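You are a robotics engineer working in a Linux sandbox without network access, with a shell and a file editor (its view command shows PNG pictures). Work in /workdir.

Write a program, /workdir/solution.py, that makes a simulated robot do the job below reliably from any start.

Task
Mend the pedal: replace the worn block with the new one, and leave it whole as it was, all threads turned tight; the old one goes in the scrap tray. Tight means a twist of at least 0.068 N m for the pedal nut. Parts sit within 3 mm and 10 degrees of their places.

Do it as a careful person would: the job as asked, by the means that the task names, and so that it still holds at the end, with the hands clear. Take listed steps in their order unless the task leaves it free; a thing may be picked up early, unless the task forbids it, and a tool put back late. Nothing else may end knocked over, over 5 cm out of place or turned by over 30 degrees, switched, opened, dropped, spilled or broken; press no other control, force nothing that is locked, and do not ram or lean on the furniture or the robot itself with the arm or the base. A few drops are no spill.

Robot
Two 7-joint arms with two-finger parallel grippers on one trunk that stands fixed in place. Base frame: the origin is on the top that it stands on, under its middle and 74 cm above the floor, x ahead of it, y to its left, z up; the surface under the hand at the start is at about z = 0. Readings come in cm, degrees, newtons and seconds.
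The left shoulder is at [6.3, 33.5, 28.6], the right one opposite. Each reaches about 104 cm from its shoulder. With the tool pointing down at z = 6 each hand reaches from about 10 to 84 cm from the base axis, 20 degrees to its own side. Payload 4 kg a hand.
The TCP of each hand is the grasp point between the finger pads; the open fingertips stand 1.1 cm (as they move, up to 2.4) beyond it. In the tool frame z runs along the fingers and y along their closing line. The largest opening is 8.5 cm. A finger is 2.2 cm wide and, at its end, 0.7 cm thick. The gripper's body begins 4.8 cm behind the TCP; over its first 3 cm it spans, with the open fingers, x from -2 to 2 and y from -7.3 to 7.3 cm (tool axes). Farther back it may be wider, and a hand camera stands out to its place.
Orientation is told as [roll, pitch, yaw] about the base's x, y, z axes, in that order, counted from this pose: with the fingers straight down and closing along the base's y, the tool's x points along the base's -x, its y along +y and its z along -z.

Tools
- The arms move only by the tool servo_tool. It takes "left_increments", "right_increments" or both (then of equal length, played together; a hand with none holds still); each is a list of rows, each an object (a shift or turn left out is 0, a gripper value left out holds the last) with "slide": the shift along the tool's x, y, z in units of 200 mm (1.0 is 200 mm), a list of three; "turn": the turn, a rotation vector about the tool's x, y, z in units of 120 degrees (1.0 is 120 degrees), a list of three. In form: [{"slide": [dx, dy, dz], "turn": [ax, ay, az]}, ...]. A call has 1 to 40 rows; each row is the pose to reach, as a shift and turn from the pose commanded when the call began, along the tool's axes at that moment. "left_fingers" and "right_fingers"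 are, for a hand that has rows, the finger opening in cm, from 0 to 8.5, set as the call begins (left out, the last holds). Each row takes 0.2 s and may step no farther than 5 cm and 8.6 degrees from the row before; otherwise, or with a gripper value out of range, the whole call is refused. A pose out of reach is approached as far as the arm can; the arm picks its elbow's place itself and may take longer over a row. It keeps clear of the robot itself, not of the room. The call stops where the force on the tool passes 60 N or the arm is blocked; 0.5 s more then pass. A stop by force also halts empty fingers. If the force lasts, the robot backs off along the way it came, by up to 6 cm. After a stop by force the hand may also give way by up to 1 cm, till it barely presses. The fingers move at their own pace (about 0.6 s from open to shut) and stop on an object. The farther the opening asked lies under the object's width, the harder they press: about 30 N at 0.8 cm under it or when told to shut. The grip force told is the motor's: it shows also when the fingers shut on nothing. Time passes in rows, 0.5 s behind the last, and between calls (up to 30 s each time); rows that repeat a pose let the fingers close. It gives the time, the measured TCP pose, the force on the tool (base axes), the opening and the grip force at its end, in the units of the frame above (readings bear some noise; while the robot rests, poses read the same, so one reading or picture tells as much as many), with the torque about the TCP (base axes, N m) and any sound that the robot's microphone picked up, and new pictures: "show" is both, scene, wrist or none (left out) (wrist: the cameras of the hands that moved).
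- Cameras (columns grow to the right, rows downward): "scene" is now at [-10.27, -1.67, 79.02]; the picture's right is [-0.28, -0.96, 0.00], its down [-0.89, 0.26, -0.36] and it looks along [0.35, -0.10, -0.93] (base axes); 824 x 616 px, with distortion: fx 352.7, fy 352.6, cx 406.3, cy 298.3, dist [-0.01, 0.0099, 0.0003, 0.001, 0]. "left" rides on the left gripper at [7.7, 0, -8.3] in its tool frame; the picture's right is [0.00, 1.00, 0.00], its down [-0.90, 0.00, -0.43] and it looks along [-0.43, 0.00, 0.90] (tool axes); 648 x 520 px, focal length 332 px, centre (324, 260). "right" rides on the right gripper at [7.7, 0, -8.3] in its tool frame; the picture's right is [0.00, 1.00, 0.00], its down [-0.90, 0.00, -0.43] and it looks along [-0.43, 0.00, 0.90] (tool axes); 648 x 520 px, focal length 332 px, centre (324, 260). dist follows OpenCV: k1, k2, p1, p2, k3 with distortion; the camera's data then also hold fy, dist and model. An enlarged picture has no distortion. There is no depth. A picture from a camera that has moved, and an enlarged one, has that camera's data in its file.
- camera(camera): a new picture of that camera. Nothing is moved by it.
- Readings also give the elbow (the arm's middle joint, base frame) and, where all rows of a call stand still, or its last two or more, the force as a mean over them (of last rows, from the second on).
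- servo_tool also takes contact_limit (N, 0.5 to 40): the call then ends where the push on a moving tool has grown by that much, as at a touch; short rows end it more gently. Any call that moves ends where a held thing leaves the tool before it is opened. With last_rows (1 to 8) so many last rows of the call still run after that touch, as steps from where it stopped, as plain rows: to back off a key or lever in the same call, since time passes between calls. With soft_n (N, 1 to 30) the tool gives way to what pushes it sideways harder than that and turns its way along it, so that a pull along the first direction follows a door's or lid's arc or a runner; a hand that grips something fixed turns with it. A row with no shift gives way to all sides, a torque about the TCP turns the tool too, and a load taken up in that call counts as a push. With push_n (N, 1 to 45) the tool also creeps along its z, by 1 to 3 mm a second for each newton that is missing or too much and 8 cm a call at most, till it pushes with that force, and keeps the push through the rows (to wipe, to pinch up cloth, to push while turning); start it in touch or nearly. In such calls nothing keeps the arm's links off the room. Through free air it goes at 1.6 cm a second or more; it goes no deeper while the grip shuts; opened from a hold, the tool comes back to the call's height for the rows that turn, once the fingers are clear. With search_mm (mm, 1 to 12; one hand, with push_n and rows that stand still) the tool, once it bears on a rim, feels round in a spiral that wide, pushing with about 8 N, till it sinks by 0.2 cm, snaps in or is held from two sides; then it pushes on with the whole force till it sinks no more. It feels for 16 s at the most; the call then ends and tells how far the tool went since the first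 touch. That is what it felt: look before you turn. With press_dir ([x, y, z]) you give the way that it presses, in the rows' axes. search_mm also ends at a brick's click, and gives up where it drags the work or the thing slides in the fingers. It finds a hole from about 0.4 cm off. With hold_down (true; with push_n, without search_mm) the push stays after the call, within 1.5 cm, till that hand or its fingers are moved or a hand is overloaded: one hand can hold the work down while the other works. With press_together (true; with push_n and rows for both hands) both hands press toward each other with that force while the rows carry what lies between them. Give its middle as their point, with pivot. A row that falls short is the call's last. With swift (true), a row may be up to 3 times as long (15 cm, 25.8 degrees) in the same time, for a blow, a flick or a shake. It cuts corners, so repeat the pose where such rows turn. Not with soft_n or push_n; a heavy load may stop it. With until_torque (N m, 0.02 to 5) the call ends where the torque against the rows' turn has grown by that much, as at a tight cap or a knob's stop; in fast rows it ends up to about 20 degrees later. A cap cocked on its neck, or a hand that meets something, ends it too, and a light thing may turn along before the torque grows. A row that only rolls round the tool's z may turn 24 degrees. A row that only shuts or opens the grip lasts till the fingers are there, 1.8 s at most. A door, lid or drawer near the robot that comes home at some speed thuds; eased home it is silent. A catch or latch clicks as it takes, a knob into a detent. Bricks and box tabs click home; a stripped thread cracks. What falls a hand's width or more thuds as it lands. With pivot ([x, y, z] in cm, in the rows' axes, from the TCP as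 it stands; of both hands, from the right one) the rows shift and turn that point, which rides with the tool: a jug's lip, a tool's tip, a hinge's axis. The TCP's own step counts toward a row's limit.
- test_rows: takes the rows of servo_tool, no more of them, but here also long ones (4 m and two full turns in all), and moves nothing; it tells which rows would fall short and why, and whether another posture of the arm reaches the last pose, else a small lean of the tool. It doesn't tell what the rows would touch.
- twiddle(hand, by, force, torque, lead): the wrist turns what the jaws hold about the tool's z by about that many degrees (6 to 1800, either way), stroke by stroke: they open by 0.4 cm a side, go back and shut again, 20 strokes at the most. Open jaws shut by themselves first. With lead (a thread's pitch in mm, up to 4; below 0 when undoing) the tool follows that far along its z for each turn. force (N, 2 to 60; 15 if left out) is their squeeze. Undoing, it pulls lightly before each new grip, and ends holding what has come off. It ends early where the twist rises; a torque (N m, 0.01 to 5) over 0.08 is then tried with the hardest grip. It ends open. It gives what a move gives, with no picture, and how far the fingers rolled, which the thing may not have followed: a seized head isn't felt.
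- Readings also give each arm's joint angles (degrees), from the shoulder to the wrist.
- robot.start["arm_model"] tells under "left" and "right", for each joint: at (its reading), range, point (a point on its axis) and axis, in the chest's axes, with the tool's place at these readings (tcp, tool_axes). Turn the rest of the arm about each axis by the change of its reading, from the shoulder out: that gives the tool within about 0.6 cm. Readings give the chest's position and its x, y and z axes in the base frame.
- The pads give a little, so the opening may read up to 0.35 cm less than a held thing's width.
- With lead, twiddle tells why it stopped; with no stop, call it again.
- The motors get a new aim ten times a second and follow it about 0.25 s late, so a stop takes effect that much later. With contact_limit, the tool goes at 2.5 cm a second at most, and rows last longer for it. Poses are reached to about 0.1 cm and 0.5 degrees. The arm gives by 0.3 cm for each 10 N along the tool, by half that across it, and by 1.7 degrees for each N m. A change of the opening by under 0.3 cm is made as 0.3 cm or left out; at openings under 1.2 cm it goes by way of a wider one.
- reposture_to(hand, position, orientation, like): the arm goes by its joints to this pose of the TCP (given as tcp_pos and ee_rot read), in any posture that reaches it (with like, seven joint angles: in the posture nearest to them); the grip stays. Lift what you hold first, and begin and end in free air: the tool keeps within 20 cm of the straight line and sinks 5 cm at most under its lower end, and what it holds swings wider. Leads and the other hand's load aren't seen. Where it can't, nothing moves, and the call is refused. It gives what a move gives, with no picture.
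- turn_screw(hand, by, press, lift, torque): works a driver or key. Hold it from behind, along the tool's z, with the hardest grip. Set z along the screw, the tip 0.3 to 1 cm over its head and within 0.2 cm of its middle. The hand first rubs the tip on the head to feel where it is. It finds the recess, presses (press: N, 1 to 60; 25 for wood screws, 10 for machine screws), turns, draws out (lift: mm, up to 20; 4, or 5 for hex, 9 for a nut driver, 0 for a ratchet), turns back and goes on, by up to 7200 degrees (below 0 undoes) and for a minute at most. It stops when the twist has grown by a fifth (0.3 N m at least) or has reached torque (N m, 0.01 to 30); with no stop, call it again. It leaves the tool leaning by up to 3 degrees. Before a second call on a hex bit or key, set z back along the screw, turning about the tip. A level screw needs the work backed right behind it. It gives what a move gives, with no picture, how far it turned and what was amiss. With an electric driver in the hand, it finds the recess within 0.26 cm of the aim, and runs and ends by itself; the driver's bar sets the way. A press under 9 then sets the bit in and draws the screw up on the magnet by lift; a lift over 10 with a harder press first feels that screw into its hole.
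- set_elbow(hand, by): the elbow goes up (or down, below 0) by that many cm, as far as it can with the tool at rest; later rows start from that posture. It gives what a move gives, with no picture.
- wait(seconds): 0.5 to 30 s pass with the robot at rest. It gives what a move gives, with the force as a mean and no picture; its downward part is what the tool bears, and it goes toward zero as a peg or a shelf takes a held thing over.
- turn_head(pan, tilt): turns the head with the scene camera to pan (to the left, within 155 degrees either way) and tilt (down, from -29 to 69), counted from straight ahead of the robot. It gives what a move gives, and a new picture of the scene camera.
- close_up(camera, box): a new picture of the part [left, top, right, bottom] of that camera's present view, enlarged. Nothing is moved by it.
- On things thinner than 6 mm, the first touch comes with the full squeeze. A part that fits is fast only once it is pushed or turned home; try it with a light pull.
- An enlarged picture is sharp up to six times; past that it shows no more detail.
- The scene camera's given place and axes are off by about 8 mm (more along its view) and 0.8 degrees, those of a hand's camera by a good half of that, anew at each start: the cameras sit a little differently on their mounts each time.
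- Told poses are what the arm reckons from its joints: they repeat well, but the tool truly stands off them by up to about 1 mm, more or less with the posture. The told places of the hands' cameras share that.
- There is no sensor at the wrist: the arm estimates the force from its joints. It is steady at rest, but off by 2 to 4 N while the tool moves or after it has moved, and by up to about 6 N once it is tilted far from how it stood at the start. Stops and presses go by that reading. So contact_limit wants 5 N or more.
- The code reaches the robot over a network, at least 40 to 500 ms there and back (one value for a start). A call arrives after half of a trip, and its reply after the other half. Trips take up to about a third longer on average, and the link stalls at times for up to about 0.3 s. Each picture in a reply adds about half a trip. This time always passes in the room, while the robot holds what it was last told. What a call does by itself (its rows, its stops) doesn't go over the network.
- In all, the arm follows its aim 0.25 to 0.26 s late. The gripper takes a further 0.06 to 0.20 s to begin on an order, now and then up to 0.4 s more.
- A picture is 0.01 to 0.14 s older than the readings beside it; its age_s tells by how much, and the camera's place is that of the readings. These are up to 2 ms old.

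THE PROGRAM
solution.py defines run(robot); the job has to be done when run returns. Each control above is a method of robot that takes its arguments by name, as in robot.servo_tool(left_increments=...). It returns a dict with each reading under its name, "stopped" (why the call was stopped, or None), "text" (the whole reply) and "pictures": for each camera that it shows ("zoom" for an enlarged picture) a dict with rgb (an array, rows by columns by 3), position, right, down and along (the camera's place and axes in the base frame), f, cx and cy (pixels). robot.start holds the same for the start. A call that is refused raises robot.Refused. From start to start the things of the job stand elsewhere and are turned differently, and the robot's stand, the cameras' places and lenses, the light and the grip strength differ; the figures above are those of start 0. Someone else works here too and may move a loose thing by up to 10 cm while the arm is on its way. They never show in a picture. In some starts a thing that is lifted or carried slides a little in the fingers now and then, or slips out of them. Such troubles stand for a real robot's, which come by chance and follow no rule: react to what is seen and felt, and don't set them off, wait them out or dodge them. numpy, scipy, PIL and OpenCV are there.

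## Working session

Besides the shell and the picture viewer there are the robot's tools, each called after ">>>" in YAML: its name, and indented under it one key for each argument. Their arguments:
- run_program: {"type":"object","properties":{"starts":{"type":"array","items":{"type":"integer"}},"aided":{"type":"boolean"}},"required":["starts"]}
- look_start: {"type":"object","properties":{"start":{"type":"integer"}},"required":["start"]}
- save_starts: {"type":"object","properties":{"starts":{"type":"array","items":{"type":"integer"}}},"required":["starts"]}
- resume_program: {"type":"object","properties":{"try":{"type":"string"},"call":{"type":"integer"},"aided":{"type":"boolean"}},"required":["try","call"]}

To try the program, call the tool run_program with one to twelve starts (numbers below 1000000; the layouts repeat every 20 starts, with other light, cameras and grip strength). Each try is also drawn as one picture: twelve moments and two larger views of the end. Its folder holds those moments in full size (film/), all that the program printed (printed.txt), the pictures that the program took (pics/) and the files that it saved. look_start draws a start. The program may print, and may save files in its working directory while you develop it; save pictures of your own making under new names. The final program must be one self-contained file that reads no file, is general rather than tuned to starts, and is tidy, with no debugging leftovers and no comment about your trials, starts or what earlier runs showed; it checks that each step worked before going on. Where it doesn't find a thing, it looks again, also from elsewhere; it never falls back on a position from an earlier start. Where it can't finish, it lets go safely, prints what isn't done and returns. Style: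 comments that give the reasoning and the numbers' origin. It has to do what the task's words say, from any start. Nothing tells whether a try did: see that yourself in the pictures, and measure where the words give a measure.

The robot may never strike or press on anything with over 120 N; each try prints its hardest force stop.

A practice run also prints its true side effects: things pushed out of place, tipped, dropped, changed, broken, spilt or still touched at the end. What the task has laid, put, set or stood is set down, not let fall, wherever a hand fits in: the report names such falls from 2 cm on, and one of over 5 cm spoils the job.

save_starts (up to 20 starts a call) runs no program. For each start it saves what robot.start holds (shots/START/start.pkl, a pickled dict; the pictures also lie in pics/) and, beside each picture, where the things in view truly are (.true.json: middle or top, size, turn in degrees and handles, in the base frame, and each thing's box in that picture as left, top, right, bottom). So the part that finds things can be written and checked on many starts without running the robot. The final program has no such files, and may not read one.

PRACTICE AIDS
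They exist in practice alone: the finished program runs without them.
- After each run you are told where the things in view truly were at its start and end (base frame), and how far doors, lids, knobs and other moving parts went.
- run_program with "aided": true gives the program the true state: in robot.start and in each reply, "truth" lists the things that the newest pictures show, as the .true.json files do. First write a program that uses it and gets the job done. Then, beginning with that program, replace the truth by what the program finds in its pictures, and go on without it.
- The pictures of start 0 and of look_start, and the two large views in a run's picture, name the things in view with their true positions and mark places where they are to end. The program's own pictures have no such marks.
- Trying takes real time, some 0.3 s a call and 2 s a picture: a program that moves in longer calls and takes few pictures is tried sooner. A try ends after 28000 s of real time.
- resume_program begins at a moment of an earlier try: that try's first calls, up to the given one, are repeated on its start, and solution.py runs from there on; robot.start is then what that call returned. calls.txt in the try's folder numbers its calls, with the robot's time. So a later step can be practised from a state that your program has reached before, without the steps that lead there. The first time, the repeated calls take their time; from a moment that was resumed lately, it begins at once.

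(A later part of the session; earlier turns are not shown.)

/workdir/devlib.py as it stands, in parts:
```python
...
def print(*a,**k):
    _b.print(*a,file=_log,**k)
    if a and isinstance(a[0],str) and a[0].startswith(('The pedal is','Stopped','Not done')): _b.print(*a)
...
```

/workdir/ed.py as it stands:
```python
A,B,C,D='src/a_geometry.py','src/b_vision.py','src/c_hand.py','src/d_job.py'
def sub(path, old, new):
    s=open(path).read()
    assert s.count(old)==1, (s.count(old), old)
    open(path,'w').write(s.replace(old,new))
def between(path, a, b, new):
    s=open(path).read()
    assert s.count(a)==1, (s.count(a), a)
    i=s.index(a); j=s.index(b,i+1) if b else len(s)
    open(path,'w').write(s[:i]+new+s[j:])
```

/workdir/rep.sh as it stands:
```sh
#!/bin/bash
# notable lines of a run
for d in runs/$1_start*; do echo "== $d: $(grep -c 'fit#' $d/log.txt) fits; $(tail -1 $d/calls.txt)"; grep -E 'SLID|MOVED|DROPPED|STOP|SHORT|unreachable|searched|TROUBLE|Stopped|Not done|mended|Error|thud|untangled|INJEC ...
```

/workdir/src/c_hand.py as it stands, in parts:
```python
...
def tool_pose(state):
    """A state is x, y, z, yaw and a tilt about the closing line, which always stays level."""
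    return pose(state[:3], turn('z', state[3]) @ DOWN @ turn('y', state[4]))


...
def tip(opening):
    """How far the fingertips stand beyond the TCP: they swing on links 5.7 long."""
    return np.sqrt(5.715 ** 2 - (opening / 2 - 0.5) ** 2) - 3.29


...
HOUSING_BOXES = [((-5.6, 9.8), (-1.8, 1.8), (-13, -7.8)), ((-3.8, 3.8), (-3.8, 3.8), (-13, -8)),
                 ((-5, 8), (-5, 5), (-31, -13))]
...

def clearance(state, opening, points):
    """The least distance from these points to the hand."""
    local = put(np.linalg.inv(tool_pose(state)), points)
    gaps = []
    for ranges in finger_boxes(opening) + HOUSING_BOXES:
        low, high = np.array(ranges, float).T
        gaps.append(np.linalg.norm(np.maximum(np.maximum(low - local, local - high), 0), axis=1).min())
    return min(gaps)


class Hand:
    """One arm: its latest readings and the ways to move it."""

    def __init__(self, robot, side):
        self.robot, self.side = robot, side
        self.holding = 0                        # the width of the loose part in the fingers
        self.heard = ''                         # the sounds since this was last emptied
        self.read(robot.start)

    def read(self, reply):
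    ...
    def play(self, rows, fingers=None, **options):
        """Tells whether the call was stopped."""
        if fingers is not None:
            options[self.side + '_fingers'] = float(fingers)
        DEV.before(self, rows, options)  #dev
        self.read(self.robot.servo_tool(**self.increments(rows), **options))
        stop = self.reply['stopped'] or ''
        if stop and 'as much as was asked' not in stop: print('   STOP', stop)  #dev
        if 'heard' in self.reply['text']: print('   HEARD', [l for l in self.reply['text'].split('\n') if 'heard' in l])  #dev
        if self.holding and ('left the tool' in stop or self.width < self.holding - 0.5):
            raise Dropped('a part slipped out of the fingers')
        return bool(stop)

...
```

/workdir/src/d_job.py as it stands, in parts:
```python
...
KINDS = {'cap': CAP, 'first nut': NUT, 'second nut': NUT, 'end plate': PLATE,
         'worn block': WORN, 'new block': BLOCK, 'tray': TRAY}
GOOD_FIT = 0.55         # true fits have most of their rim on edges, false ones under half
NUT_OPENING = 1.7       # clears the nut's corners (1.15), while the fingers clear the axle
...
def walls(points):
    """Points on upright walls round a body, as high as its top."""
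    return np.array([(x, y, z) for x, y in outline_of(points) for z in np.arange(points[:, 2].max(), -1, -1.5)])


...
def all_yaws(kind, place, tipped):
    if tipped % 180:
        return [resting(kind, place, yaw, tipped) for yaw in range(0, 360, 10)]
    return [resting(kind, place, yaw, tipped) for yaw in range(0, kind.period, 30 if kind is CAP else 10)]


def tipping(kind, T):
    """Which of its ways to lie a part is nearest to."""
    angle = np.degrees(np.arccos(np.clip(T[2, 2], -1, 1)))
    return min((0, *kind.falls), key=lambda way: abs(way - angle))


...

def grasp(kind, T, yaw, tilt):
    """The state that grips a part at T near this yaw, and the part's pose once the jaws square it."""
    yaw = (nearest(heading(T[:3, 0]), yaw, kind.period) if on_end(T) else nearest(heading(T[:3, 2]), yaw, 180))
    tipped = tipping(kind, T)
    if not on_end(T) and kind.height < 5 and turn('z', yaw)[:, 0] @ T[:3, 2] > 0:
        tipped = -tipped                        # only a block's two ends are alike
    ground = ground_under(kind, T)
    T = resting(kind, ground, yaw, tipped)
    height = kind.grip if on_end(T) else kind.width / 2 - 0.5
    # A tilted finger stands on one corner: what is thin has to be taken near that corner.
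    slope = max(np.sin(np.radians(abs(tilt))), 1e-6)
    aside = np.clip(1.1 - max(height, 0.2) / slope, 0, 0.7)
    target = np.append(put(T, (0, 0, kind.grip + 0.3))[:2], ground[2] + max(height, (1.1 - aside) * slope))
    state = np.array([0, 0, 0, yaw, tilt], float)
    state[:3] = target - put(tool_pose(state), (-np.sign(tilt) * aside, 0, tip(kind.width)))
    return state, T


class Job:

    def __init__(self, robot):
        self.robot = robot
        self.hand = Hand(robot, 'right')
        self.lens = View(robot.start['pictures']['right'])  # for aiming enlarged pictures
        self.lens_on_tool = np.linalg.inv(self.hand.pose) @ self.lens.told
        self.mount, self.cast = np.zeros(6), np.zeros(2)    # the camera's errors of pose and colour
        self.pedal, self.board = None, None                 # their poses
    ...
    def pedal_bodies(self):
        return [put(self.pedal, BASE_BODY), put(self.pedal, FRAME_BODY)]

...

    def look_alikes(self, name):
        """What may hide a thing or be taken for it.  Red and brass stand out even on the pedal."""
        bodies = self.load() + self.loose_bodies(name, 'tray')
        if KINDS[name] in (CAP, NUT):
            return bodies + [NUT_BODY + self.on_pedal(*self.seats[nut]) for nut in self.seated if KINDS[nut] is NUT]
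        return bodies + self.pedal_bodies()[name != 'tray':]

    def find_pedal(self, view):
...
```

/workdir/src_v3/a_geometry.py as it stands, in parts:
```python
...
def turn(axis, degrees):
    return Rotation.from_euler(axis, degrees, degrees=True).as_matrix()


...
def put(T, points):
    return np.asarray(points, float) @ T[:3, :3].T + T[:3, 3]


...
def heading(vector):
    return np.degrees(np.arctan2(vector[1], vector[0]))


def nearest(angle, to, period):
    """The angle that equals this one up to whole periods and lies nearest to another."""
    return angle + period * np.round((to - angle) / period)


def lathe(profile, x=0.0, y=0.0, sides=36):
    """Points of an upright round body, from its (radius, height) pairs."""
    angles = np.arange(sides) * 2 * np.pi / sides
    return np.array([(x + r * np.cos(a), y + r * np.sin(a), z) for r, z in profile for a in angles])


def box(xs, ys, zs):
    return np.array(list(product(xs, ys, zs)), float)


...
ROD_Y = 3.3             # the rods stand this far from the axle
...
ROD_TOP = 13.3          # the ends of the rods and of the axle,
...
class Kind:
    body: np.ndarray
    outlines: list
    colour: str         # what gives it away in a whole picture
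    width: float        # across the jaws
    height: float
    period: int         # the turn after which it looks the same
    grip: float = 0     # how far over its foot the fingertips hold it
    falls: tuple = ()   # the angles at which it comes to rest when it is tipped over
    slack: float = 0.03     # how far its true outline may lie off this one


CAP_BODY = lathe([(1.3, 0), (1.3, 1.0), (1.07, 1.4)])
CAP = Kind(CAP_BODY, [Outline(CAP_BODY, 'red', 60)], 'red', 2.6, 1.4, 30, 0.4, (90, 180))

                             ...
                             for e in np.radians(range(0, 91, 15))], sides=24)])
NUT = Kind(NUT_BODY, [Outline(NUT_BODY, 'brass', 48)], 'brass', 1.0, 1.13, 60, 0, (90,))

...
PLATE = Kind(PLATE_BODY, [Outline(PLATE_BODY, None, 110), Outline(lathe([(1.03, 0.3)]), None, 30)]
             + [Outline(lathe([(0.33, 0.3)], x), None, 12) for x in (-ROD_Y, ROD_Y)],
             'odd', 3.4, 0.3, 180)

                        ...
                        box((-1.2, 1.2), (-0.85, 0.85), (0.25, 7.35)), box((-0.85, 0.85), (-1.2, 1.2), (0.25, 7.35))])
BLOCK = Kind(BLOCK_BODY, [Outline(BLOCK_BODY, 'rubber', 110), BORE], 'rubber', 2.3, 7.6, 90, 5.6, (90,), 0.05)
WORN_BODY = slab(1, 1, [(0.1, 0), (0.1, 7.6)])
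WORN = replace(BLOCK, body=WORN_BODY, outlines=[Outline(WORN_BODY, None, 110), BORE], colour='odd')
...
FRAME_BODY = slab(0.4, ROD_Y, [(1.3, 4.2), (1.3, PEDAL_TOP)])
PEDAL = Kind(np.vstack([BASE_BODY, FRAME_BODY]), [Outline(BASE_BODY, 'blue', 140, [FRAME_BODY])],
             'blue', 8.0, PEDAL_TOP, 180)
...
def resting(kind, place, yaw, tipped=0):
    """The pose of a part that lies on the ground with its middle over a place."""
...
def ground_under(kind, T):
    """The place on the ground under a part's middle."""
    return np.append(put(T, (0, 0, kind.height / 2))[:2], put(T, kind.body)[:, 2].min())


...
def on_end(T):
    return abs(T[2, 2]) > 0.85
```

```bash
cd /workdir && ./rep.sh 028 220 40; grep -v -E 'pedal truth|TRAY|BLOCK|scrap' runs/028_start8/log.txt | sed -n 18,200p | cut -c1-170
```

```text
== runs/028_start5: 51 fits; 99 143.3 s camera
[  65.8] REGAINED cap pedal cap foot~[0.04 0.02 2.69] t0 (hand tilt 0): p [28.48  7.96 18.49] yaw -89.8 tilt 0.0 w 2.59 F [ 0.6 -0.4  0.8] el [16.49, -16.09, 65.7]  
   HEARD ['heard: thud']
INJECT 0 cap share 0.40 from [  28.6   15.9   19.2 -102.     0. ] -> pedal cap [28.8, 16.4, 1.6] y-102 t0 | pedal [28.5  8. ]
   SLIDSEEN cap [0.48 0.01 2.89] rot [-0.3 32.6 -0.4] q 0.87 after 0.62 pedal cap foot~[0.17 0.   2.73] t0 (hand tilt -30)
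[ 126.1] REGAINED cap pedal cap foot~[ 0.08 -0.    2.76] t1 (hand tilt -0): p [19.76  2.24  6.16] yaw -119.0 tilt -0.2 w 2.59 F [-0.3  0.7  0.5] el [14.4, -12.41, 64.28]  
   HEARD ['heard: thud']
INJECT 1 cap share 0.00 from [ 29.9   9.4  19.2 -90.    0. ] -> pedal cap [35.1, 12.8, 2.2] y85 t90 | pedal [28.5  8. ]
   TROUBLE best_grasp <- pick_up <- regain <- persist <run_path>.Failed: there is no room to grasp the cap
   TROUBLE best_grasp <- pick_up <- regain <- persist <run_path>.Failed: there is no room to grasp the cap
   TROUBLE best_grasp <- pick_up <- regain <- persist <run_path>.Failed: there is no room to grasp the cap
   TROUBLE best_grasp <- pick_up <- regain <- persist <- run <run_path>.Failed: there is no room to grasp the cap
Stopped there is no room to grasp the cap
== runs/028_start8: 207 fits; 334 494.3 s camera
[  55.3] REGAINED cap pedal cap foot~[ 0.12 -0.02  2.68] t0 (hand tilt 0): p [33.52  2.88 18.48] yaw -90.0 tilt 0.1 w 2.60 F [-0.1  0.8 -2.2] el [22.71, -21.79, 65.61]  
   HEARD ['heard: thud']
INJECT 0 cap share 0.70 from [  30.3   16.    19.2 -111.     0. ] -> pedal cap [30.3, 16.1, 1.6] y-112 t0 | pedal [33.5  3. ]
[ 148.5] REGAINED cap pedal cap foot~[ 0.05 -0.    3.07] t1 (hand tilt 0): p [30.56 16.54  6.27] yaw -210.9 tilt 0.0 w 2.57 F [ 0.3  0.2 -2. ] el [18.5, -4.5, 56.9]  
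INJECT 1 cap share 0.00 from [ 33.5   2.7  19.4 -90.    0. ] -> pedal cap [33.1, 4.0, 14.6] y13 t19 | pedal [33.5  3. ]
   SLIDSEEN cap [0.37 0.08 0.55] rot [179.9 -17.  179.8] q 0.76 after 0.40 pedal cap foot~[0.1  0.04 2.3 ] t23 (hand tilt -30)
[ 261.3] REGAINED cap pedal cap foot~[ 0.03 -0.05  2.71] t0 (hand tilt 0): p [27.59 21.43  6.11] yaw -151.7 tilt 0.3 w 2.57 F [ 0.6  0.  -1.9] el [23.29, -4.59, 54.39]  
   HEARD ['heard: thud']
INJECT 2 cap share 1.00 from [  27.5   21.8   14.6 -120.     0. ] -> pedal cap [27.5, 21.9, 1.6] y-18 t0 | pedal [33.5  3. ]
[ 297.3] REGAINED cap pedal cap foot~[-0.01 -0.04  2.8 ] t0 (hand tilt 0): p [27.63 21.87  6.2 ] yaw -149.8 tilt 0.1 w 2.60 F [ 0.7 -0.7 -2.2] el [22.99, -4.2, 54.1]  
   HEARD ['heard: thud']
INJECT 3 cap share 1.00 from [  27.5   21.6   16.  -120.     0. ] -> pedal cap [27.8, 21.7, 1.6] y10 t0 | pedal [33.5  3. ]
[ 334.3] REGAINED cap pedal cap foot~[ 0.04 -0.04  2.76] t0 (hand tilt 1): p [27.77 21.63  6.16] yaw -149.6 tilt 0.5 w 2.60 F [ 0.4 -0.2 -1.7] el [22.81, -4.39, 54.39]  
INJECT 4 cap share 0.00 from [ 33.1   3.4  19.2 -90.    0. ] -> pedal cap [33.0, 4.0, 14.6] y67 t19 | pedal [33.5  3. ]
   SLIDSEEN cap [-1.43  0.1   3.08] rot [ -0.2 -43.3   0.6] q 0.30 after 0.17 pedal cap foot~[-0.92  0.14  3.22] t18 (hand tilt -30)
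   unreachable [  24.5   -1.     3.1 -180.    59. ]  row 6, 7 (row 6: the arm would meet the robot's body; short by 0.2 cm and 4.0 degrees; no clear posture reaches the last 
   SLIDSEEN cap [-1.46  0.13  3.32] rot [ -0.2 -39.1   0.6] q 0.31 after 0.25 pedal cap foot~[-0.87  0.06  3.26] t85 (hand tilt 59)
   SLID cap [-0.92  0.03  2.57] t86 -> [-0.92  0.07  2.56] t32 at 420.8 (held 21.2 s)
   unreachable [  24.5   -1.     3.1 -180.    59. ]  row 6, 7 (row 6: the arm would meet the robot's body; short by 0.4 cm and 5.0 degrees; no clear posture reaches the last 
   unreachable [  23.7    8.2    3.1 -150.    59. ]  row 7 (row 7: the arm would meet the robot's body; short by 9.0 cm and 0.0 degrees; no clear posture reaches the last pos
   SLIDSEEN cap [-1.7   0.11  3.32] rot [ -0.6 -58.6   0.8] q 0.33 after 0.20 pedal cap foot~[-0.86  0.06  3.34] t85 (hand tilt 59)
   SLID cap [-0.86 -0.02  2.62] t85 -> [-0.98  0.04  2.61] t31 at 447.9 (held 48.3 s)
   unreachable [  24.5   -1.     3.1 -180.    59. ]  row 5, 6, 7 (row 5: joint 4 at its end (1 is at the shoulder); short by 1.4 cm and 16.0 degrees; no clear posture reaches
   unreachable [  23.7    7.2    3.1 -150.    59. ]  row 7 (row 7: the arm would meet the robot's body; short by 3.0 cm and 0.0 degrees; another posture of the arm reaches th
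   SLIDSEEN cap [-1.6   0.15  3.23] rot [ -0.5 -55.2   0.8] q 0.28 after 0.21 pedal cap foot~[-0.87  0.01  3.32] t85 (hand tilt 59)
   SLID cap [-0.93  0.08  2.62] t85 -> [-0.93  0.11  2.64] t32 at 474.9 (held 75.3 s)
   TROUBLE put_aside <- regain <- persist <run_path>.Failed: the cap could not be put down
   SLIDSEEN cap [-1.09 -0.17  2.75] rot [ -2.8 -81.6   2.9] q 0.36 after 0.11 pedal cap foot~[-0.95  0.12  3.33] t32 (hand tilt -0)
   unreachable [  24.5   -3.     3.1 -180.    59. ]  row 5, 6, 7 (row 5: joint 4, 7 at its end (1 is at the shoulder); short by 2.4 cm and 29.0 degrees; no clear posture reac
   unreachable [  24.5    7.     3.1 -180.    59. ]  row 7 (row 7: the arm would meet the robot's body; short by 7.2 cm and 0.0 degrees; no clear posture reaches the last pos
   SLID cap [-0.95  0.12  2.63] t32 -> [-4.51 -1.38 28.54] t0 at 483.8 (held 84.2 s)
   STOP stopped in row 3 (right hand): the held thing left the tool; the commanded pose is now the measured one
   HEARD ['heard: thud']
[ 483.8] DROPPED cap: p [38.01  4.93 30.48] yaw -14.8 tilt 7.4 w 1.36 F [ 1.3 -0.4 -0.8] el [25.0, -22.21, 64.61]  
   TROUBLE best_grasp <- pick_up <- regain <- persist <run_path>.Failed: there is no room to grasp the cap
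   TROUBLE best_grasp <- pick_up <- regain <- persist <run_path>.Failed: there is no room to grasp the cap
   TROUBLE best_grasp <- pick_up <- regain <- persist <- run <run_path>.Failed: there is no room to grasp the cap
Stopped there is no room to grasp the cap
      fit#17 kind q 0.95 seen 0.92 at [34.07  2.95  0.84] yaw 0.2 tilt 0.5
      fit#18 CAPPED_PEDAL q 1.00 seen 0.88 at [32.95  2.99  0.84] yaw 0.1 tilt 0.4
      fit#19 kind q 0.99 seen 0.92 at [32.95  3.    0.86] yaw 0.1 tilt 0.4
   cal [ 0.06  0.65  0.    0.    0.   -0.14  0.47 -0.12 -0.03 -0.28  0.14  0.23] misses [0.32 0.82] cast [ 0.03 -0.02]
   paler -1.4192724
[  36.5] touched top, error -0.00: p [33.42  2.99 17.3 ] yaw -89.9 tilt 0.2 w 0.00 F [ 1.2  0.7 -0.3] el [23.0, -21.5, 65.3]  
      fit#20 BOARD q 0.99 seen 1.00 at [33.    2.98  0.9 ] yaw -0.0 tilt 0.0
      truth rubber block [33.5, 6.3, 9.4] y-90 t0 | new block [38.7, 19.0, 4.7] y76 t0 | worn block [33.5, -0.3, 9.4] y-90 t0
      fit#24 PEDAL q 1.00 seen 0.82 at [33.5   2.97  0.9 ] yaw 0.0 tilt 0.0
[  52.7] closed on cap: p [33.49  2.91 16.2 ] yaw -90.0 tilt 0.0 w 2.60 F [ 0.3  0.3 -0.5] el [23.5, -20.99, 64.9]  
   HEARD ['heard: pop']
[  55.3] lifted cap: p [33.52  2.88 18.48] yaw -90.0 tilt 0.1 w 2.60 F [-0.1  0.8 -2.2] el [22.71, -21.79, 65.61]  pedal cap [33.5, 3.0, 16.5] y-90 t0 | pedal body [33.5,
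      fit#25 CAP q 0.98 seen 0.75 at [33.56  2.95 15.72] yaw -90.0 tilt 0.2
      in hand [0.06 0.   2.7 ] rot [-0.1 -0.  -0. ] -> [0.06 0.04 2.76] rot [-0.1  0.   0. ] q 0.98 truth pedal cap foot~[ 0.12 -0.02  2.68] t0 (hand tilt 0)
[  55.3] REGAINED cap pedal cap foot~[ 0.12 -0.02  2.68] t0 (hand tilt 0): p [33.52  2.88 18.48] yaw -90.0 tilt 0.1 w 2.60 F [-0.1  0.8 -2.2] el [22.71, -21.79, 65.61]  
   spot for end plate [ 28.   14.    3.2 -30.    0. ] need 2
   spot for cap [  27.9   20.9    3.7 -120.     0. ] need 2
   HEARD ['heard: thud']
INJECT 0 cap share 0.70 from [  30.3   16.    19.2 -111.     0. ] -> pedal cap [30.3, 16.1, 1.6] y-112 t0 | pedal [33.5  3. ]
      fit#26 CAP q 0.98 seen 1.00 at [30.33 16.05  0.89] yaw -2.1 tilt 0.5
      fit#27 CAP q 0.33 seen 1.00 at [29.86 16.05  2.2 ] yaw 148.9 tilt 88.6
      fit#28 CAP q 0.93 seen 1.00 at [30.35 15.9   2.29] yaw 175.1 tilt 177.9
      truth pedal cap [30.3, 16.1, 1.6] y-112 t0
   grasp cap [  30.3   16.     3.7 -122.1    0. ] room 2.5
      fit#29 CAP q 1.00 seen 1.00 at [30.36 16.04  0.87] yaw 1.6 tilt 0.3
      fit#30 CAP q 0.35 seen 1.00 at [30.94 16.65  2.17] yaw -145.1 tilt 93.0
      fit#31 CAP q 0.92 seen 1.00 at [30.46 16.17  2.26] yaw -170.2 tilt 179.9
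      truth pedal cap [30.3, 16.1, 1.6] y-112 t0
      fit#32 CAP q 0.93 seen 1.00 at [30.38 16.05  0.83] yaw 1.1 tilt 0.4
      fit#33 CAP q 0.45 seen 1.00 at [30.37 16.04  2.16] yaw -107.3 tilt 87.4
      fit#34 CAP q 0.80 seen 1.00 at [30.51 16.25  2.24] yaw -175.1 tilt 179.6
      truth pedal cap [30.3, 16.1, 1.6] y-112 t0
[  84.9] touched ground, error 0.66: p [30.38 16.08  3.68] yaw -119.2 tilt 0.0 w 4.23 F [ 0.3 -0.1  0.4] el [24.41, -6.61, 55.69]  
[  87.7] closed on cap: p [30.37 16.04  4.31] yaw -118.6 tilt 0.1 w 2.24 F [ 0.8 -0.5 -0.7] el [24.3, -6.9, 55.99]  
   grasp cap [ 30.4  16.1   3.6 -28.9   0. ] room 2.5
      fit#35 CAP q 0.95 seen 1.00 at [30.39 16.04  0.81] yaw -1.4 tilt 0.6
      fit#36 CAP q 0.30 seen 1.00 at [29.97 16.63  2.11] yaw -75.4 tilt 91.6
      fit#37 CAP q 0.92 seen 1.00 at [30.25 16.14  2.2 ] yaw -170.5 tilt 178.7
      truth pedal cap [30.4, 16.1, 1.6] y-111 t0
      fit#38 CAP q 0.98 seen 1.00 at [30.4  16.03  0.82] yaw -1.3 tilt 0.4
      fit#39 CAP q 0.45 seen 1.00 at [30.44 16.01  2.09] yaw -49.7 tilt 87.6
      fit#40 CAP q 0.88 seen 1.00 at [30.26 16.13  2.16] yaw -171.2 tilt 179.4
      truth pedal cap [30.4, 16.1, 1.6] y-111 t0
[ 104.8] touched ground, error 0.68: p [30.41 16.05  3.68] yaw -31.4 tilt -0.1 w 4.23 F [-0.2  0.   0.3] el [29.69, -8.8, 53.59]  
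[ 107.1] closed on cap: p [30.52 16.12  4.62] yaw -31.4 tilt 0.2 w 1.45 F [0.9 1.  2.7] el [29.61, -9.4, 54.21]  
   grasp cap [  30.4   16.     3.6 -151.3    0. ] room 1.2
      fit#41 CAP q 1.00 seen 1.00 at [30.57 16.37  0.81] yaw 0.2 tilt 0.3
      fit#42 CAP q 0.35 seen 1.00 at [31.19 16.93  2.1 ] yaw -121.1 tilt 92.0
      fit#43 CAP q 0.98 seen 1.00 at [30.7  16.43  2.19] yaw 171.7 tilt 179.3
      truth pedal cap [30.6, 16.4, 1.6] y-110 t0
      fit#44 CAP q 1.00 seen 1.00 at [30.56 16.36  0.81] yaw -0.2 tilt 0.6
      fit#45 CAP q 0.47 seen 1.00 at [30.52 16.38  2.11] yaw -144.1 tilt 87.5
      fit#46 CAP q 0.88 seen 1.00 at [30.74 16.46  2.18] yaw -169.5 tilt 179.5
      truth pedal cap [30.6, 16.4, 1.6] y-110 t0
[ 125.0] touched ground, error 0.68: p [30.56 16.41  3.67] yaw -150.4 tilt 0.1 w 4.23 F [-0.4 -0.5  0.5] el [22.51, -5.5, 55.79]  
[ 127.5] closed on cap: p [30.59 16.49  4.61] yaw -149.8 tilt 0.3 w 1.39 F [ 0.1 -0.1  2.4] el [22.38, -5.9, 56.31]  
   grasp cap [  30.6   16.4    3.6 -210.2    0. ] room 1.8
      fit#47 CAP q 0.98 seen 1.00 at [30.56 16.44  0.82] yaw -1.8 tilt 0.3
      fit#48 CAP q 0.30 seen 1.00 at [31.27 16.16  2.08] yaw 149.0 tilt 92.7
      fit#49 CAP q 0.97 seen 1.00 at [30.68 16.35  2.17] yaw -173.1 tilt 178.5
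      truth pedal cap [30.6, 16.5, 1.6] y-113 t0
      fit#50 CAP q 1.00 seen 1.00 at [30.53 16.43  0.82] yaw -0.6 tilt 0.3
      fit#51 CAP q 0.37 seen 1.00 at [31.29 15.71  2.09] yaw 139.2 tilt 93.4
      fit#52 CAP q 0.83 seen 1.00 at [30.67 16.34  2.16] yaw 171.1 tilt 178.9
      truth pedal cap [30.6, 16.5, 1.6] y-113 t0
[ 144.7] touched ground, error 0.09: p [30.56 16.39  3.1 ] yaw -210.4 tilt 0.1 w 4.23 F [1.  0.7 0.7] el [19.11, -3.4, 55.52]  
[ 147.0] closed on cap: p [30.56 16.59  3.86] yaw -210.9 tilt -0.2 w 2.57 F [1.2 1.5 1.3] el [18.91, -3.79, 55.98]  
      fit#53 CAP q 0.78 seen 0.77 at [30.63 16.44  3.24] yaw 149.4 tilt 1.1
      in hand [0.06 0.   2.95] rot [-0.6  0.2 -0.3] -> [0.11 0.03 3.03] rot [-0.6  0.2 -0.3] q 0.78 truth pedal cap foot~[ 0.05 -0.    3.07] t1 (hand tilt 0)
[ 148.5] REGAINED cap pedal cap foot~[ 0.05 -0.    3.07] t1 (hand tilt 0): p [30.56 16.54  6.27] yaw -210.9 tilt 0.0 w 2.57 F [ 0.3  0.2 -2. ] el [18.5, -4.5, 56.9]  
   spot for end plate [ 28.   14.    3.2 -30.    0. ] need 2
   spot for cap [  27.9   20.9    3.9 -120.     0. ] need 2
INJECT 1 cap share 0.00 from [ 33.5   2.7  19.4 -90.    0. ] -> pedal cap [33.1, 4.0, 14.6] y13 t19 | pedal [33.5  3. ]
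      fit#54 CAP q 0.18 seen 1.00 at [33.11  4.43  0.9 ] yaw -2.0 tilt 1.8
      fit#55 CAP q 0.18 seen 1.00 at [33.44  3.83  2.2 ] yaw 22.7 tilt 88.6
      fit#56 CAP q 0.18 seen 1.00 at [33.14  4.43  2.3 ] yaw 178.2 tilt 178.3
      truth pedal cap [33.1, 4.0, 14.6] y13 t19
      fit#57 CAP q 0.20 seen 1.00 at [33.13  4.37  3.7 ] yaw -1.1 tilt 1.8
      fit#58 CAP q 0.20 seen 1.00 at [33.88  4.07  5.  ] yaw 4.4 tilt 91.1
      fit#59 CAP q 0.20 seen 1.00 at [33.16  4.41  5.1 ] yaw 178.6 tilt 177.9
      truth pedal cap [33.1, 4.0, 14.6] y13 t19
      fit#60 CAP q 0.52 seen 1.00 at [33.16  3.86 13.5 ] yaw 2.1 tilt 1.0
      fit#61 CAP q 0.27 seen 1.00 at [32.63  4.18 14.8 ] yaw 25.2 tilt 90.4
      fit#62 CAP q 0.60 seen 1.00 at [33.1   4.   14.91] yaw 174.3 tilt 179.1
      truth pedal cap [33.1, 4.0, 14.6] y13 t19
      fit#63 CAP q 0.25 seen 1.00 at [30.38  5.38  0.9 ] yaw 0.0 tilt 1.0
      fit#64 CAP q 0.23 seen 1.00 at [30.04  4.69  2.2 ] yaw 151.1 tilt 90.8
      fit#65 CAP q 0.25 seen 1.00 at [30.45  5.32  2.3 ] yaw -179.7 tilt 179.0
      truth pedal cap [33.1, 4.0, 14.6] y13 t19
      fit#66 CAP q 0.27 seen 1.00 at [30.89  3.87  3.7 ] yaw 1.5 tilt 0.6
      fit#67 CAP q 0.22 seen 1.00 at [30.83  4.48  5.  ] yaw 171.8 tilt 91.5
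      fit#68 CAP q 0.27 seen 1.00 at [30.97  3.87  5.1 ] yaw -178.4 tilt 179.4
      truth pedal cap [33.1, 4.0, 14.6] y13 t19
      fit#69 CAP q 0.45 seen 1.00 at [33.12  3.91 13.53] yaw 7.3 tilt 6.2
      fit#70 CAP q 0.28 seen 1.00 at [33.8   4.09 14.8 ] yaw -141.2 tilt 91.2
      fit#71 CAP q 0.83 seen 1.00 at [33.21  3.99 14.92] yaw -179.8 tilt 172.6
      truth pedal cap [33.1, 4.0, 14.6] y13 t19
   grasp cap [  33.7    4.7   16.  -119.8  -30. ] room 6.1
      fit#72 CAP q 0.55 seen 1.00 at [33.21  3.84 14.83] yaw -176.3 tilt 175.9
      fit#73 CAP q 0.50 seen 1.00 at [32.98  3.54 13.41] yaw 2.6 tilt 0.9
      fit#74 CAP q 0.57 seen 1.00 at [33.41  4.69 14.69] yaw -101.5 tilt 92.1
      truth pedal cap [33.1, 4.0, 14.6] y13 t19
      fit#75 CAP q 0.17 seen 1.00 at [33.42  3.48  0.9 ] yaw 1.3 tilt 1.3
      fit#76 CAP q 0.13 seen 1.00 at [34.    4.47  2.2 ] yaw 57.0 tilt 91.7
      fit#77 CAP q 0.20 seen 1.00 at [33.44  3.5   2.3 ] yaw -177.4 tilt 178.1
      truth pedal cap [33.1, 4.0, 14.6] y13 t19
      fit#78 CAP q 0.22 seen 1.00 at [33.42  3.5   3.7 ] yaw 0.7 tilt 2.1
      fit#79 CAP q 0.20 seen 1.00 at [33.84  4.06  5.  ] yaw 3.4 tilt 91.3
      fit#80 CAP q 0.20 seen 1.00 at [33.12  4.4   5.1 ] yaw -180.0 tilt 178.0
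      truth pedal cap [33.1, 4.0, 14.6] y13 t19
      fit#81 CAP q 0.55 seen 1.00 at [33.15  3.84 13.5 ] yaw 2.0 tilt 0.7
      fit#82 CAP q 0.30 seen 1.00 at [32.61  3.76 14.8 ] yaw 8.2 tilt 91.2
      fit#83 CAP q 0.58 seen 1.00 at [33.09  3.99 14.91] yaw 173.8 tilt 179.1
      truth pedal cap [33.1, 4.0, 14.6] y13 t19
      fit#84 CAP q 0.23 seen 1.00 at [30.23  3.84  0.9 ] yaw 1.9 tilt 0.8
      fit#85 CAP q 0.25 seen 1.00 at [30.05  4.62  2.2 ] yaw 158.7 tilt 91.4
      fit#86 CAP q 0.25 seen 1.00 at [30.33  3.84  2.3 ] yaw -178.6 tilt 179.1
      truth pedal cap [33.1, 4.0, 14.6] y13 t19
      fit#87 CAP q 0.27 seen 1.00 at [30.92  3.84  3.7 ] yaw 0.8 tilt 0.6
      fit#88 CAP q 0.23 seen 1.00 at [30.85  4.46  5.  ] yaw 169.9 tilt 91.6
      fit#89 CAP q 0.27 seen 1.00 at [31.04  5.    5.1 ] yaw -179.0 tilt 178.5
      truth pedal cap [33.1, 4.0, 14.6] y13 t19
      fit#90 CAP q 0.48 seen 1.00 at [33.13  3.91 13.52] yaw 4.9 tilt 6.0
      fit#91 CAP q 0.27 seen 1.00 at [33.81  4.09 14.8 ] yaw -134.1 tilt 91.0
      fit#92 CAP q 0.90 seen 1.00 at [33.23  3.99 14.92] yaw 179.8 tilt 172.5
      truth pedal cap [33.1, 4.0, 14.6] y13 t19
   grasp cap [ 33.2   4.8  16.  -90.2 -30. ] room 8.4
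      fit#93 CAP q 0.77 seen 1.00 at [33.16  3.91 14.82] yaw -176.4 tilt 174.2
      fit#94 CAP q 0.53 seen 1.00 at [33.17  3.53 13.42] yaw 5.7 tilt 1.7
      fit#95 CAP q 0.70 seen 1.00 at [33.2   4.79 14.69] yaw -91.6 tilt 92.4
      truth pedal cap [33.1, 4.0, 14.6] y13 t19
      fit#96 CAP q 0.60 seen 0.83 at [33.18  3.78 14.75] yaw 178.1 tilt 177.0
      fit#97 CAP q 0.26 seen 0.88 at [33.32  2.99 13.33] yaw -6.3 tilt 1.9
      fit#98 CAP q 0.46 seen 0.77 at [33.19  3.92 14.6 ] yaw 45.3 tilt 90.8
      truth pedal cap [33.1, 4.0, 14.6] y13 t19
[ 208.2] touched ground, error -1.45: p [33.22  4.72 14.3 ] yaw -91.8 tilt -30.0 w 4.20 F [ 0.2  0.  -1.9] el [27.8, -7.7, 54.3]  
   grasp cap [ 32.8   4.6  15.9 -61.9 -30. ] room 10.4
      fit#99 CAP q 0.73 seen 1.00 at [33.25  3.81 14.73] yaw -179.7 tilt 175.6
      fit#100 CAP q 0.37 seen 1.00 at [33.38  3.49 13.34] yaw 5.9 tilt 0.7
      fit#101 CAP q 0.52 seen 1.00 at [33.15  3.51 14.59] yaw -87.4 tilt 87.2
      truth pedal cap [33.1, 4.0, 14.6] y13 t19
      fit#102 CAP q 0.57 seen 1.00 at [33.28  3.73 14.68] yaw -176.4 tilt 179.1
      fit#103 CAP q 0.33 seen 1.00 at [33.78  2.86 13.26] yaw 4.4 tilt 1.1
      fit#104 CAP q 0.53 seen 0.98 at [33.31  3.62 14.49] yaw 106.5 tilt 94.0
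      truth pedal cap [33.1, 4.0, 14.6] y13 t19
[ 222.3] touched ground, error 0.18: p [32.75  4.56 15.9 ] yaw -56.6 tilt -29.9 w 4.20 F [ 0.8 -1.   0. ] el [24.7, -9.91, 58.41]  
[ 223.8] closed on cap: p [32.81  4.52 16.06] yaw -56.6 tilt -29.6 w 2.64 F [1.9 0.7 0.7] el [24.79, -10.1, 58.5]  
      fit#105 CAP q 0.40 seen 0.72 at [33.36  3.72 17.13] yaw 123.6 tilt 179.9
      in hand [-0.2   0.    1.51] rot [180.  -29.6 179.8] -> [-0.22  0.07  1.52] rot [-180.   -29.6  179.9] q 0.40 truth pedal cap foot~[0.1  0.04 2.3 ] t23 (hand tilt -3
      fit#106 CAP q 0.76 seen 0.63 at [32.82  4.56 17.68] yaw 123.7 tilt 167.3
   SLIDSEEN cap [0.37 0.08 0.55] rot [179.9 -17.  179.8] q 0.76 after 0.40 pedal cap foot~[0.1  0.04 2.3 ] t23 (hand tilt -30)
   spot for end plate [ 28.   14.    3.2 -30.    0. ] need 2
   spot for cap [  27.8   21.9    3.5 -120.   -17. ] need 2
      fit#107 CAP q 0.75 seen 0.60 at [27.97 21.99  6.29] yaw 60.1 tilt 179.8
      in hand [0.37 0.08 0.55] rot [179.9 -17.  179.8] -> [0.38 0.06 0.55] rot [179.9 -17.  179.8] q 0.75 truth pedal cap foot~[ 0.07 -0.02  2.28] t11 (hand tilt -17)
[ 239.1] set down cap: p [27.92 21.9   3.48] yaw -120.0 tilt -16.8 w 2.64 F [ 0.2  0.8 -0.2] el [26.42, 0.58, 43.58]  
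      fit#108 CAP q 0.87 seen 1.00 at [27.85 21.7   2.28] yaw -168.3 tilt 178.8
      fit#109 CAP q 1.00 seen 1.00 at [27.7  21.47  0.85] yaw -1.4 tilt 2.9
      fit#110 CAP q 0.48 seen 1.00 at [28.2  22.69  2.17] yaw -140.6 tilt 90.6
      truth pedal cap [27.7, 21.5, 1.6] y-56 t0
   grasp cap [  27.7   21.4    3.6 -151.4    0. ] room 4.9
      fit#111 CAP q 1.00 seen 1.00 at [27.65 21.45  0.79] yaw -0.2 tilt 0.6
      fit#112 CAP q 0.33 seen 1.00 at [28.27 22.    2.07] yaw -122.7 tilt 92.8
      fit#113 CAP q 0.98 seen 1.00 at [27.8  21.52  2.16] yaw -173.6 tilt 178.0
      truth pedal cap [27.7, 21.5, 1.6] y-56 t0
      fit#114 CAP q 1.00 seen 1.00 at [27.64 21.42  0.81] yaw -1.7 tilt 0.6
      fit#115 CAP q 0.43 seen 1.00 at [27.6  21.41  2.08] yaw -142.9 tilt 87.6
      fit#116 CAP q 0.88 seen 1.00 at [27.82 21.51  2.16] yaw -171.9 tilt 179.1
      truth pedal cap [27.7, 21.5, 1.6] y-56 t0
[ 257.3] touched ground, error 0.09: p [27.66 21.43  3.08] yaw -151.7 tilt -0.3 w 4.20 F [ 0.3 -0.8  0.5] el [24.0, -3.52, 52.58]  
[ 259.8] closed on cap: p [27.64 21.38  3.64] yaw -151.7 tilt 0.3 w 2.57 F [ 1.1  0.1 -1.5] el [23.71, -3.79, 53.21]  
      fit#117 CAP q 0.93 seen 0.72 at [27.67 21.46  3.32] yaw -151.7 tilt 0.0
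      in hand [0.   0.   2.76] rot [-0.1 -0.3 -0. ] -> [0.07 0.02 2.79] rot [-0.1 -0.3 -0. ] q 0.93 truth pedal cap foot~[ 0.03 -0.05  2.71] t0 (hand tilt 0)
[ 261.3] REGAINED cap pedal cap foot~[ 0.03 -0.05  2.71] t0 (hand tilt 0): p [27.59 21.43  6.11] yaw -151.7 tilt 0.3 w 2.57 F [ 0.6  0.  -1.9] el [23.29, -4.59, 54.39]  
   spot for end plate [ 28.   14.    3.2 -30.    0. ] need 2
   spot for cap [  28.    20.9    3.7 -120.     0. ] need 2
   HEARD ['heard: thud']
INJECT 2 cap share 1.00 from [  27.5   21.8   14.6 -120.     0. ] -> pedal cap [27.5, 21.9, 1.6] y-18 t0 | pedal [33.5  3. ]
      fit#118 CAP q 1.00 seen 1.00 at [27.51 21.9   0.89] yaw 1.9 tilt 1.0
      fit#119 CAP q 0.43 seen 1.00 at [27.83 21.07  2.19] yaw 100.3 tilt 92.6
      fit#120 CAP q 0.98 seen 1.00 at [27.54 21.73  2.29] yaw -172.3 tilt 179.2
      truth pedal cap [27.5, 21.9, 1.6] y-18 t0
   grasp cap [  27.5   21.9    3.6 -148.1    0. ] room 4.5
```

```bash
cd /workdir && grep -H -E 'SLID |DROPPED|left the tool' runs/02[0-7]*/printed.txt runs/01*/printed.txt | cut -c1-190 | head -50
```

```text
runs/021_start0/printed.txt:   STOP stopped in row 4 (right hand): the held thing left the tool; the commanded pose is now the measured one
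runs/023_start2/printed.txt:   SLID cap [0.13 0.05 1.99] t0 -> [-0.07  0.07  1.96] t1 at 50.6 (held 4.4 s)
runs/023_start2/printed.txt:   SLID second nut [-0.11  0.01  1.91] t1 -> [0.08 0.14 1.95] t1 at 315.5 (held 5.1 s)
runs/023_start2/printed.txt:   SLID new block [ 0.01 -0.03  4.16] t0 -> [0.09 0.16 4.07] t1 at 393.3 (held 4.8 s)
runs/023_start2/printed.txt:   SLID first nut [-0.05  0.01  1.89] t0 -> [ 0.01 -0.16  1.77] t0 at 465.1 (held 15.0 s)
runs/023_start2/printed.txt:   SLID second nut [-0.18  0.04  1.9 ] t0 -> [ 0.05 -0.13  1.79] t0 at 661.1 (held 19.5 s)
runs/023_start4/printed.txt:   SLID cap [ 0.02 -0.01  2.13] t1 -> [ 1.43 -0.58 18.25] t0 at 47.6 (held 3.7 s)
runs/023_start4/printed.txt:   STOP stopped in row 15 (right hand): the held thing left the tool; the commanded pose is now the measured one
runs/023_start5/printed.txt:   SLID second nut [0.01 0.03 1.96] t0 -> [-0.01 -0.03  2.18] t0 at 304.1 (held 3.1 s)
runs/026_start17/printed.txt:   SLID end plate [ 0.08 -0.06  1.85] t1 -> [ 0.37 -0.25  5.54] t0 at 425.7 (held 4.5 s)
runs/026_start17/printed.txt:   STOP stopped in row 16 (right hand): the held thing left the tool; the commanded pose is now the measured one
runs/026_start17/printed.txt:[ 425.7] DROPPED end plate: p [23.45 20.98  6.64] yaw -150.0 tilt -0.3 w 2.20 F [-0.2 -1.8  0.1] el [19.81, -4.3, 56.1]  
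runs/026_start17/printed.txt:   STOP stopped in row 2 (right hand): the held thing left the tool; the commanded pose is now the measured one
runs/026_start17/printed.txt:   SLID new block [-0.32 -0.06  4.94] t0 -> [-0.1   0.    5.35] t4 at 705.2 (held 9.9 s)
runs/026_start4/printed.txt:   SLID new block [-0.18 -0.01  4.49] t0 -> [ 0.05 -0.01  4.79] t4 at 592.4 (held 6.7 s)
runs/026_start7/printed.txt:   SLID new block [-0.21 -0.01  4.96] t1 -> [-0.09 -0.03  5.25] t3 at 648.4 (held 8.8 s)
runs/026_start7/printed.txt:   SLID new block [-0.39  0.01  4.6 ] t1 -> [-0.25 -0.01  4.91] t3 at 1330.7 (held 8.5 s)
runs/027_start17/printed.txt:   SLID second nut [-0.04 -0.03  2.  ] t9 -> [-0.04 -0.03  1.99] t1 at 396.2 (held 18.5 s)
runs/027_start18/printed.txt:   SLID cap [-0.    0.02  2.2 ] t0 -> [-0.17 -0.01  1.78] t0 at 957.6 (held 12.4 s)
runs/027_start18/printed.txt:   SLID cap [ 0.01 -0.01  2.17] t1 -> [-0.08 -0.01  1.85] t0 at 982.5 (held 11.4 s)
runs/027_start18/printed.txt:   SLID cap [ 0.09 -0.    2.18] t1 -> [-0.03  0.02  1.73] t0 at 1006.6 (held 11.1 s)
runs/027_start7/printed.txt:   SLID new block [-0.45 -0.01  4.27] t0 -> [-0.45  0.    4.21] t15 at 460.4 (held 2.6 s)
runs/027_start7/printed.txt:   SLID new block [-0.49  0.03  4.22] t0 -> [-0.47 -0.02  4.56] t0 at 480.1 (held 22.3 s)
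```

View /workdir/runs/028_start8/f020_BOARD.jpg

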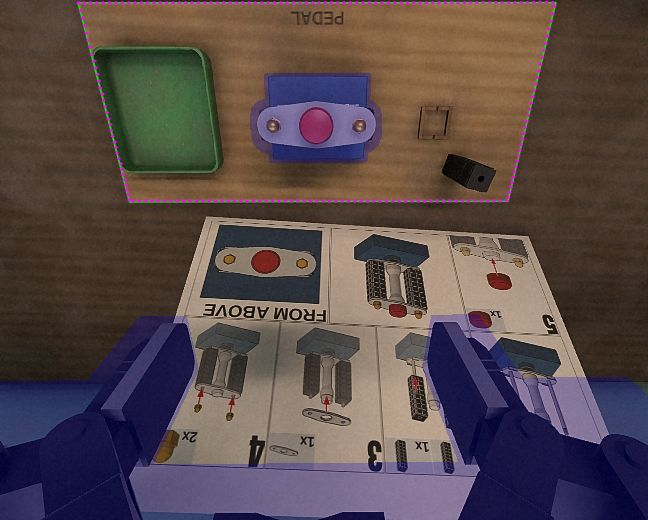

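```bash
cd /workdir && cat > /tmp/e.py <<'EOF'
from ed import *
# --- geometry
sub(A,"""    falls: tuple = ()   # the angles at which it comes to rest when it is tipped over
""","""    falls: tuple = ()   # the angles at which it comes to rest when it is tipped over
    leans: range = ()   # and those at which something else may prop it up
""")
sub(A,"'red', 2.6, 1.4, 30, 0.4, (90, 180))","'red', 2.6, 1.4, 5, 0.15, (90, 180), range(15, 180, 15))")
sub(A,"'brass', 1.0, 1.13, 60, 0, (90,))","'brass', 1.0, 1.13, 60, 0, (90,), range(20, 180, 20))")
sub(A,"             'odd', 3.4, 0.3, 180)","             'odd', 3.4, 0.3, 180, 0, (), range(10, 70, 10))")
sub(A,"'rubber', 2.3, 7.6, 90, 5.6, (90,), 0.05)","'rubber', 2.3, 7.6, 90, 5.6, (90,),\n             range(10, 90, 10), 0.05)")
sub(A,"""PEDAL = Kind(""","""POSTS = np.vstack([lathe([(r, ROD_TOP)], 0, y) for r, y in ((0.6, -ROD_Y), (1.0, 0), (0.6, ROD_Y))])
PEDAL = Kind(""")
# --- hand
sub(C,"        self.holding = 0                        # the width of the loose part in the fingers\n","        self.holding = False                    # whether a loose part should be in the fingers\n")
sub(C,"self.width < self.holding - 0.5)","self.width < 0.2)")
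between(C,"def clearance(","class Hand",'''def clearance(state, openings, points):
    """The least distance from these points to the hand, at any of these openings."""
    local = put(np.linalg.inv(tool_pose(state)), points)
    boxes = np.array(sum(map(finger_boxes, openings), HOUSING_BOXES), float)[:, None]
    gaps = np.maximum(np.maximum(boxes[..., 0] - local, local - boxes[..., 1]), 0)
    return np.sqrt((gaps ** 2).sum(2).min())


''')
# --- job
sub(D,"GOOD_FIT = 0.55 ","SMALL = CAP, NUT        # the jaws can take these any way round\nGOOD_FIT = 0.55 ")
sub(D,"np.arange(points[:, 2].max(), -1, -1.5)","np.arange(points[:, 2].max(), -1, -0.8)")
sub(D,"range(0, kind.period, 30 if kind is CAP else 10)","range(0, kind.period, 10)")
between(D,"def grasp(kind","class Job",'''def squared_yaw(kind, T, yaw):
    """The nearest yaw at which the jaws meet a part's sides squarely."""
    return nearest(heading(T[:3, 0]), yaw, kind.period) if on_end(T) or kind is PLATE else nearest(heading(T[:3, 2]), yaw, 180)


def grasp(kind, T, yaw, tilt=0, shift=0):
    """The state that grips a part at T near this yaw, and the part's pose once the jaws square it.
    The part comes to lie `shift` off the middle of the pads."""
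    if kind not in SMALL or abs(squared_yaw(kind, T, yaw) - yaw) < 15:
        yaw = squared_yaw(kind, T, yaw)
    tipped = np.degrees(np.arctan2(-turn('z', yaw)[:, 0] @ T[:3, 2], T[2, 2]))
    if abs(abs(tipped) - tipping(kind, T)) < 8:
        tipped = tipping(kind, T) * (np.sign(tipped) if kind in SMALL else 1)   # a block's two ends are alike
    ground = ground_under(kind, T)
    T = resting(kind, ground, yaw, tipped)
    state = np.array([0, 0, 0, yaw, tilt], float)
    state[:3] = put(T, (0, 0, kind.grip + 0.3)) - put(tool_pose(state), (shift, 0, tip(kind.width)))
    tips = put(tool_pose(state), box((-1.1, 1.1), [0], [tip(kind.width)]))
    state[2] += ground[2] + kind.grip * on_end(T) - tips[:, 2].min()
    return state, T


''')
sub(D,"        if KINDS[name] in (CAP, NUT):\n            return bodies + [NUT","        if KINDS[name] in SMALL:\n            return bodies + [NUT")
sub(D,"    def look_alikes(self, name):\n        \"\"\"What may hide a thing or be taken for it.","    def look_alikes(self, name, level=0):\n        \"\"\"What may hide a thing at this height or be taken for it.")
sub(D,"        return bodies + self.pedal_bodies()[name != 'tray':]\n" if False else "        return bodies + self.pedal_bodies()[name != 'tray':]\n","        return bodies + [body for body in self.pedal_bodies() if body[:, 2].max() > level + 2.5]\n") if "self.pedal_bodies()[name != 'tray':]" in open(D).read() else print('look_alikes tail differs')
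EOF
grep -n "def look_alikes" -A8 src/d_job.py
```

```text
131:    def look_alikes(self, name):
132-        """What may hide a thing or be taken for it.  Red and brass stand out even on the pedal."""
133-        bodies = self.load() + self.loose_bodies(name, 'tray')
134-        if KINDS[name] in (CAP, NUT):
135-            return bodies + [NUT_BODY + self.on_pedal(*self.seats[nut]) for nut in self.seated if KINDS[nut] is NUT]
136-        return bodies + self.pedal_bodies()[name != 'tray':]
137-
138-    def find_pedal(self, view):
139-        """The best fits for a red cap over a blue base that stands on wood, the best first."""
```

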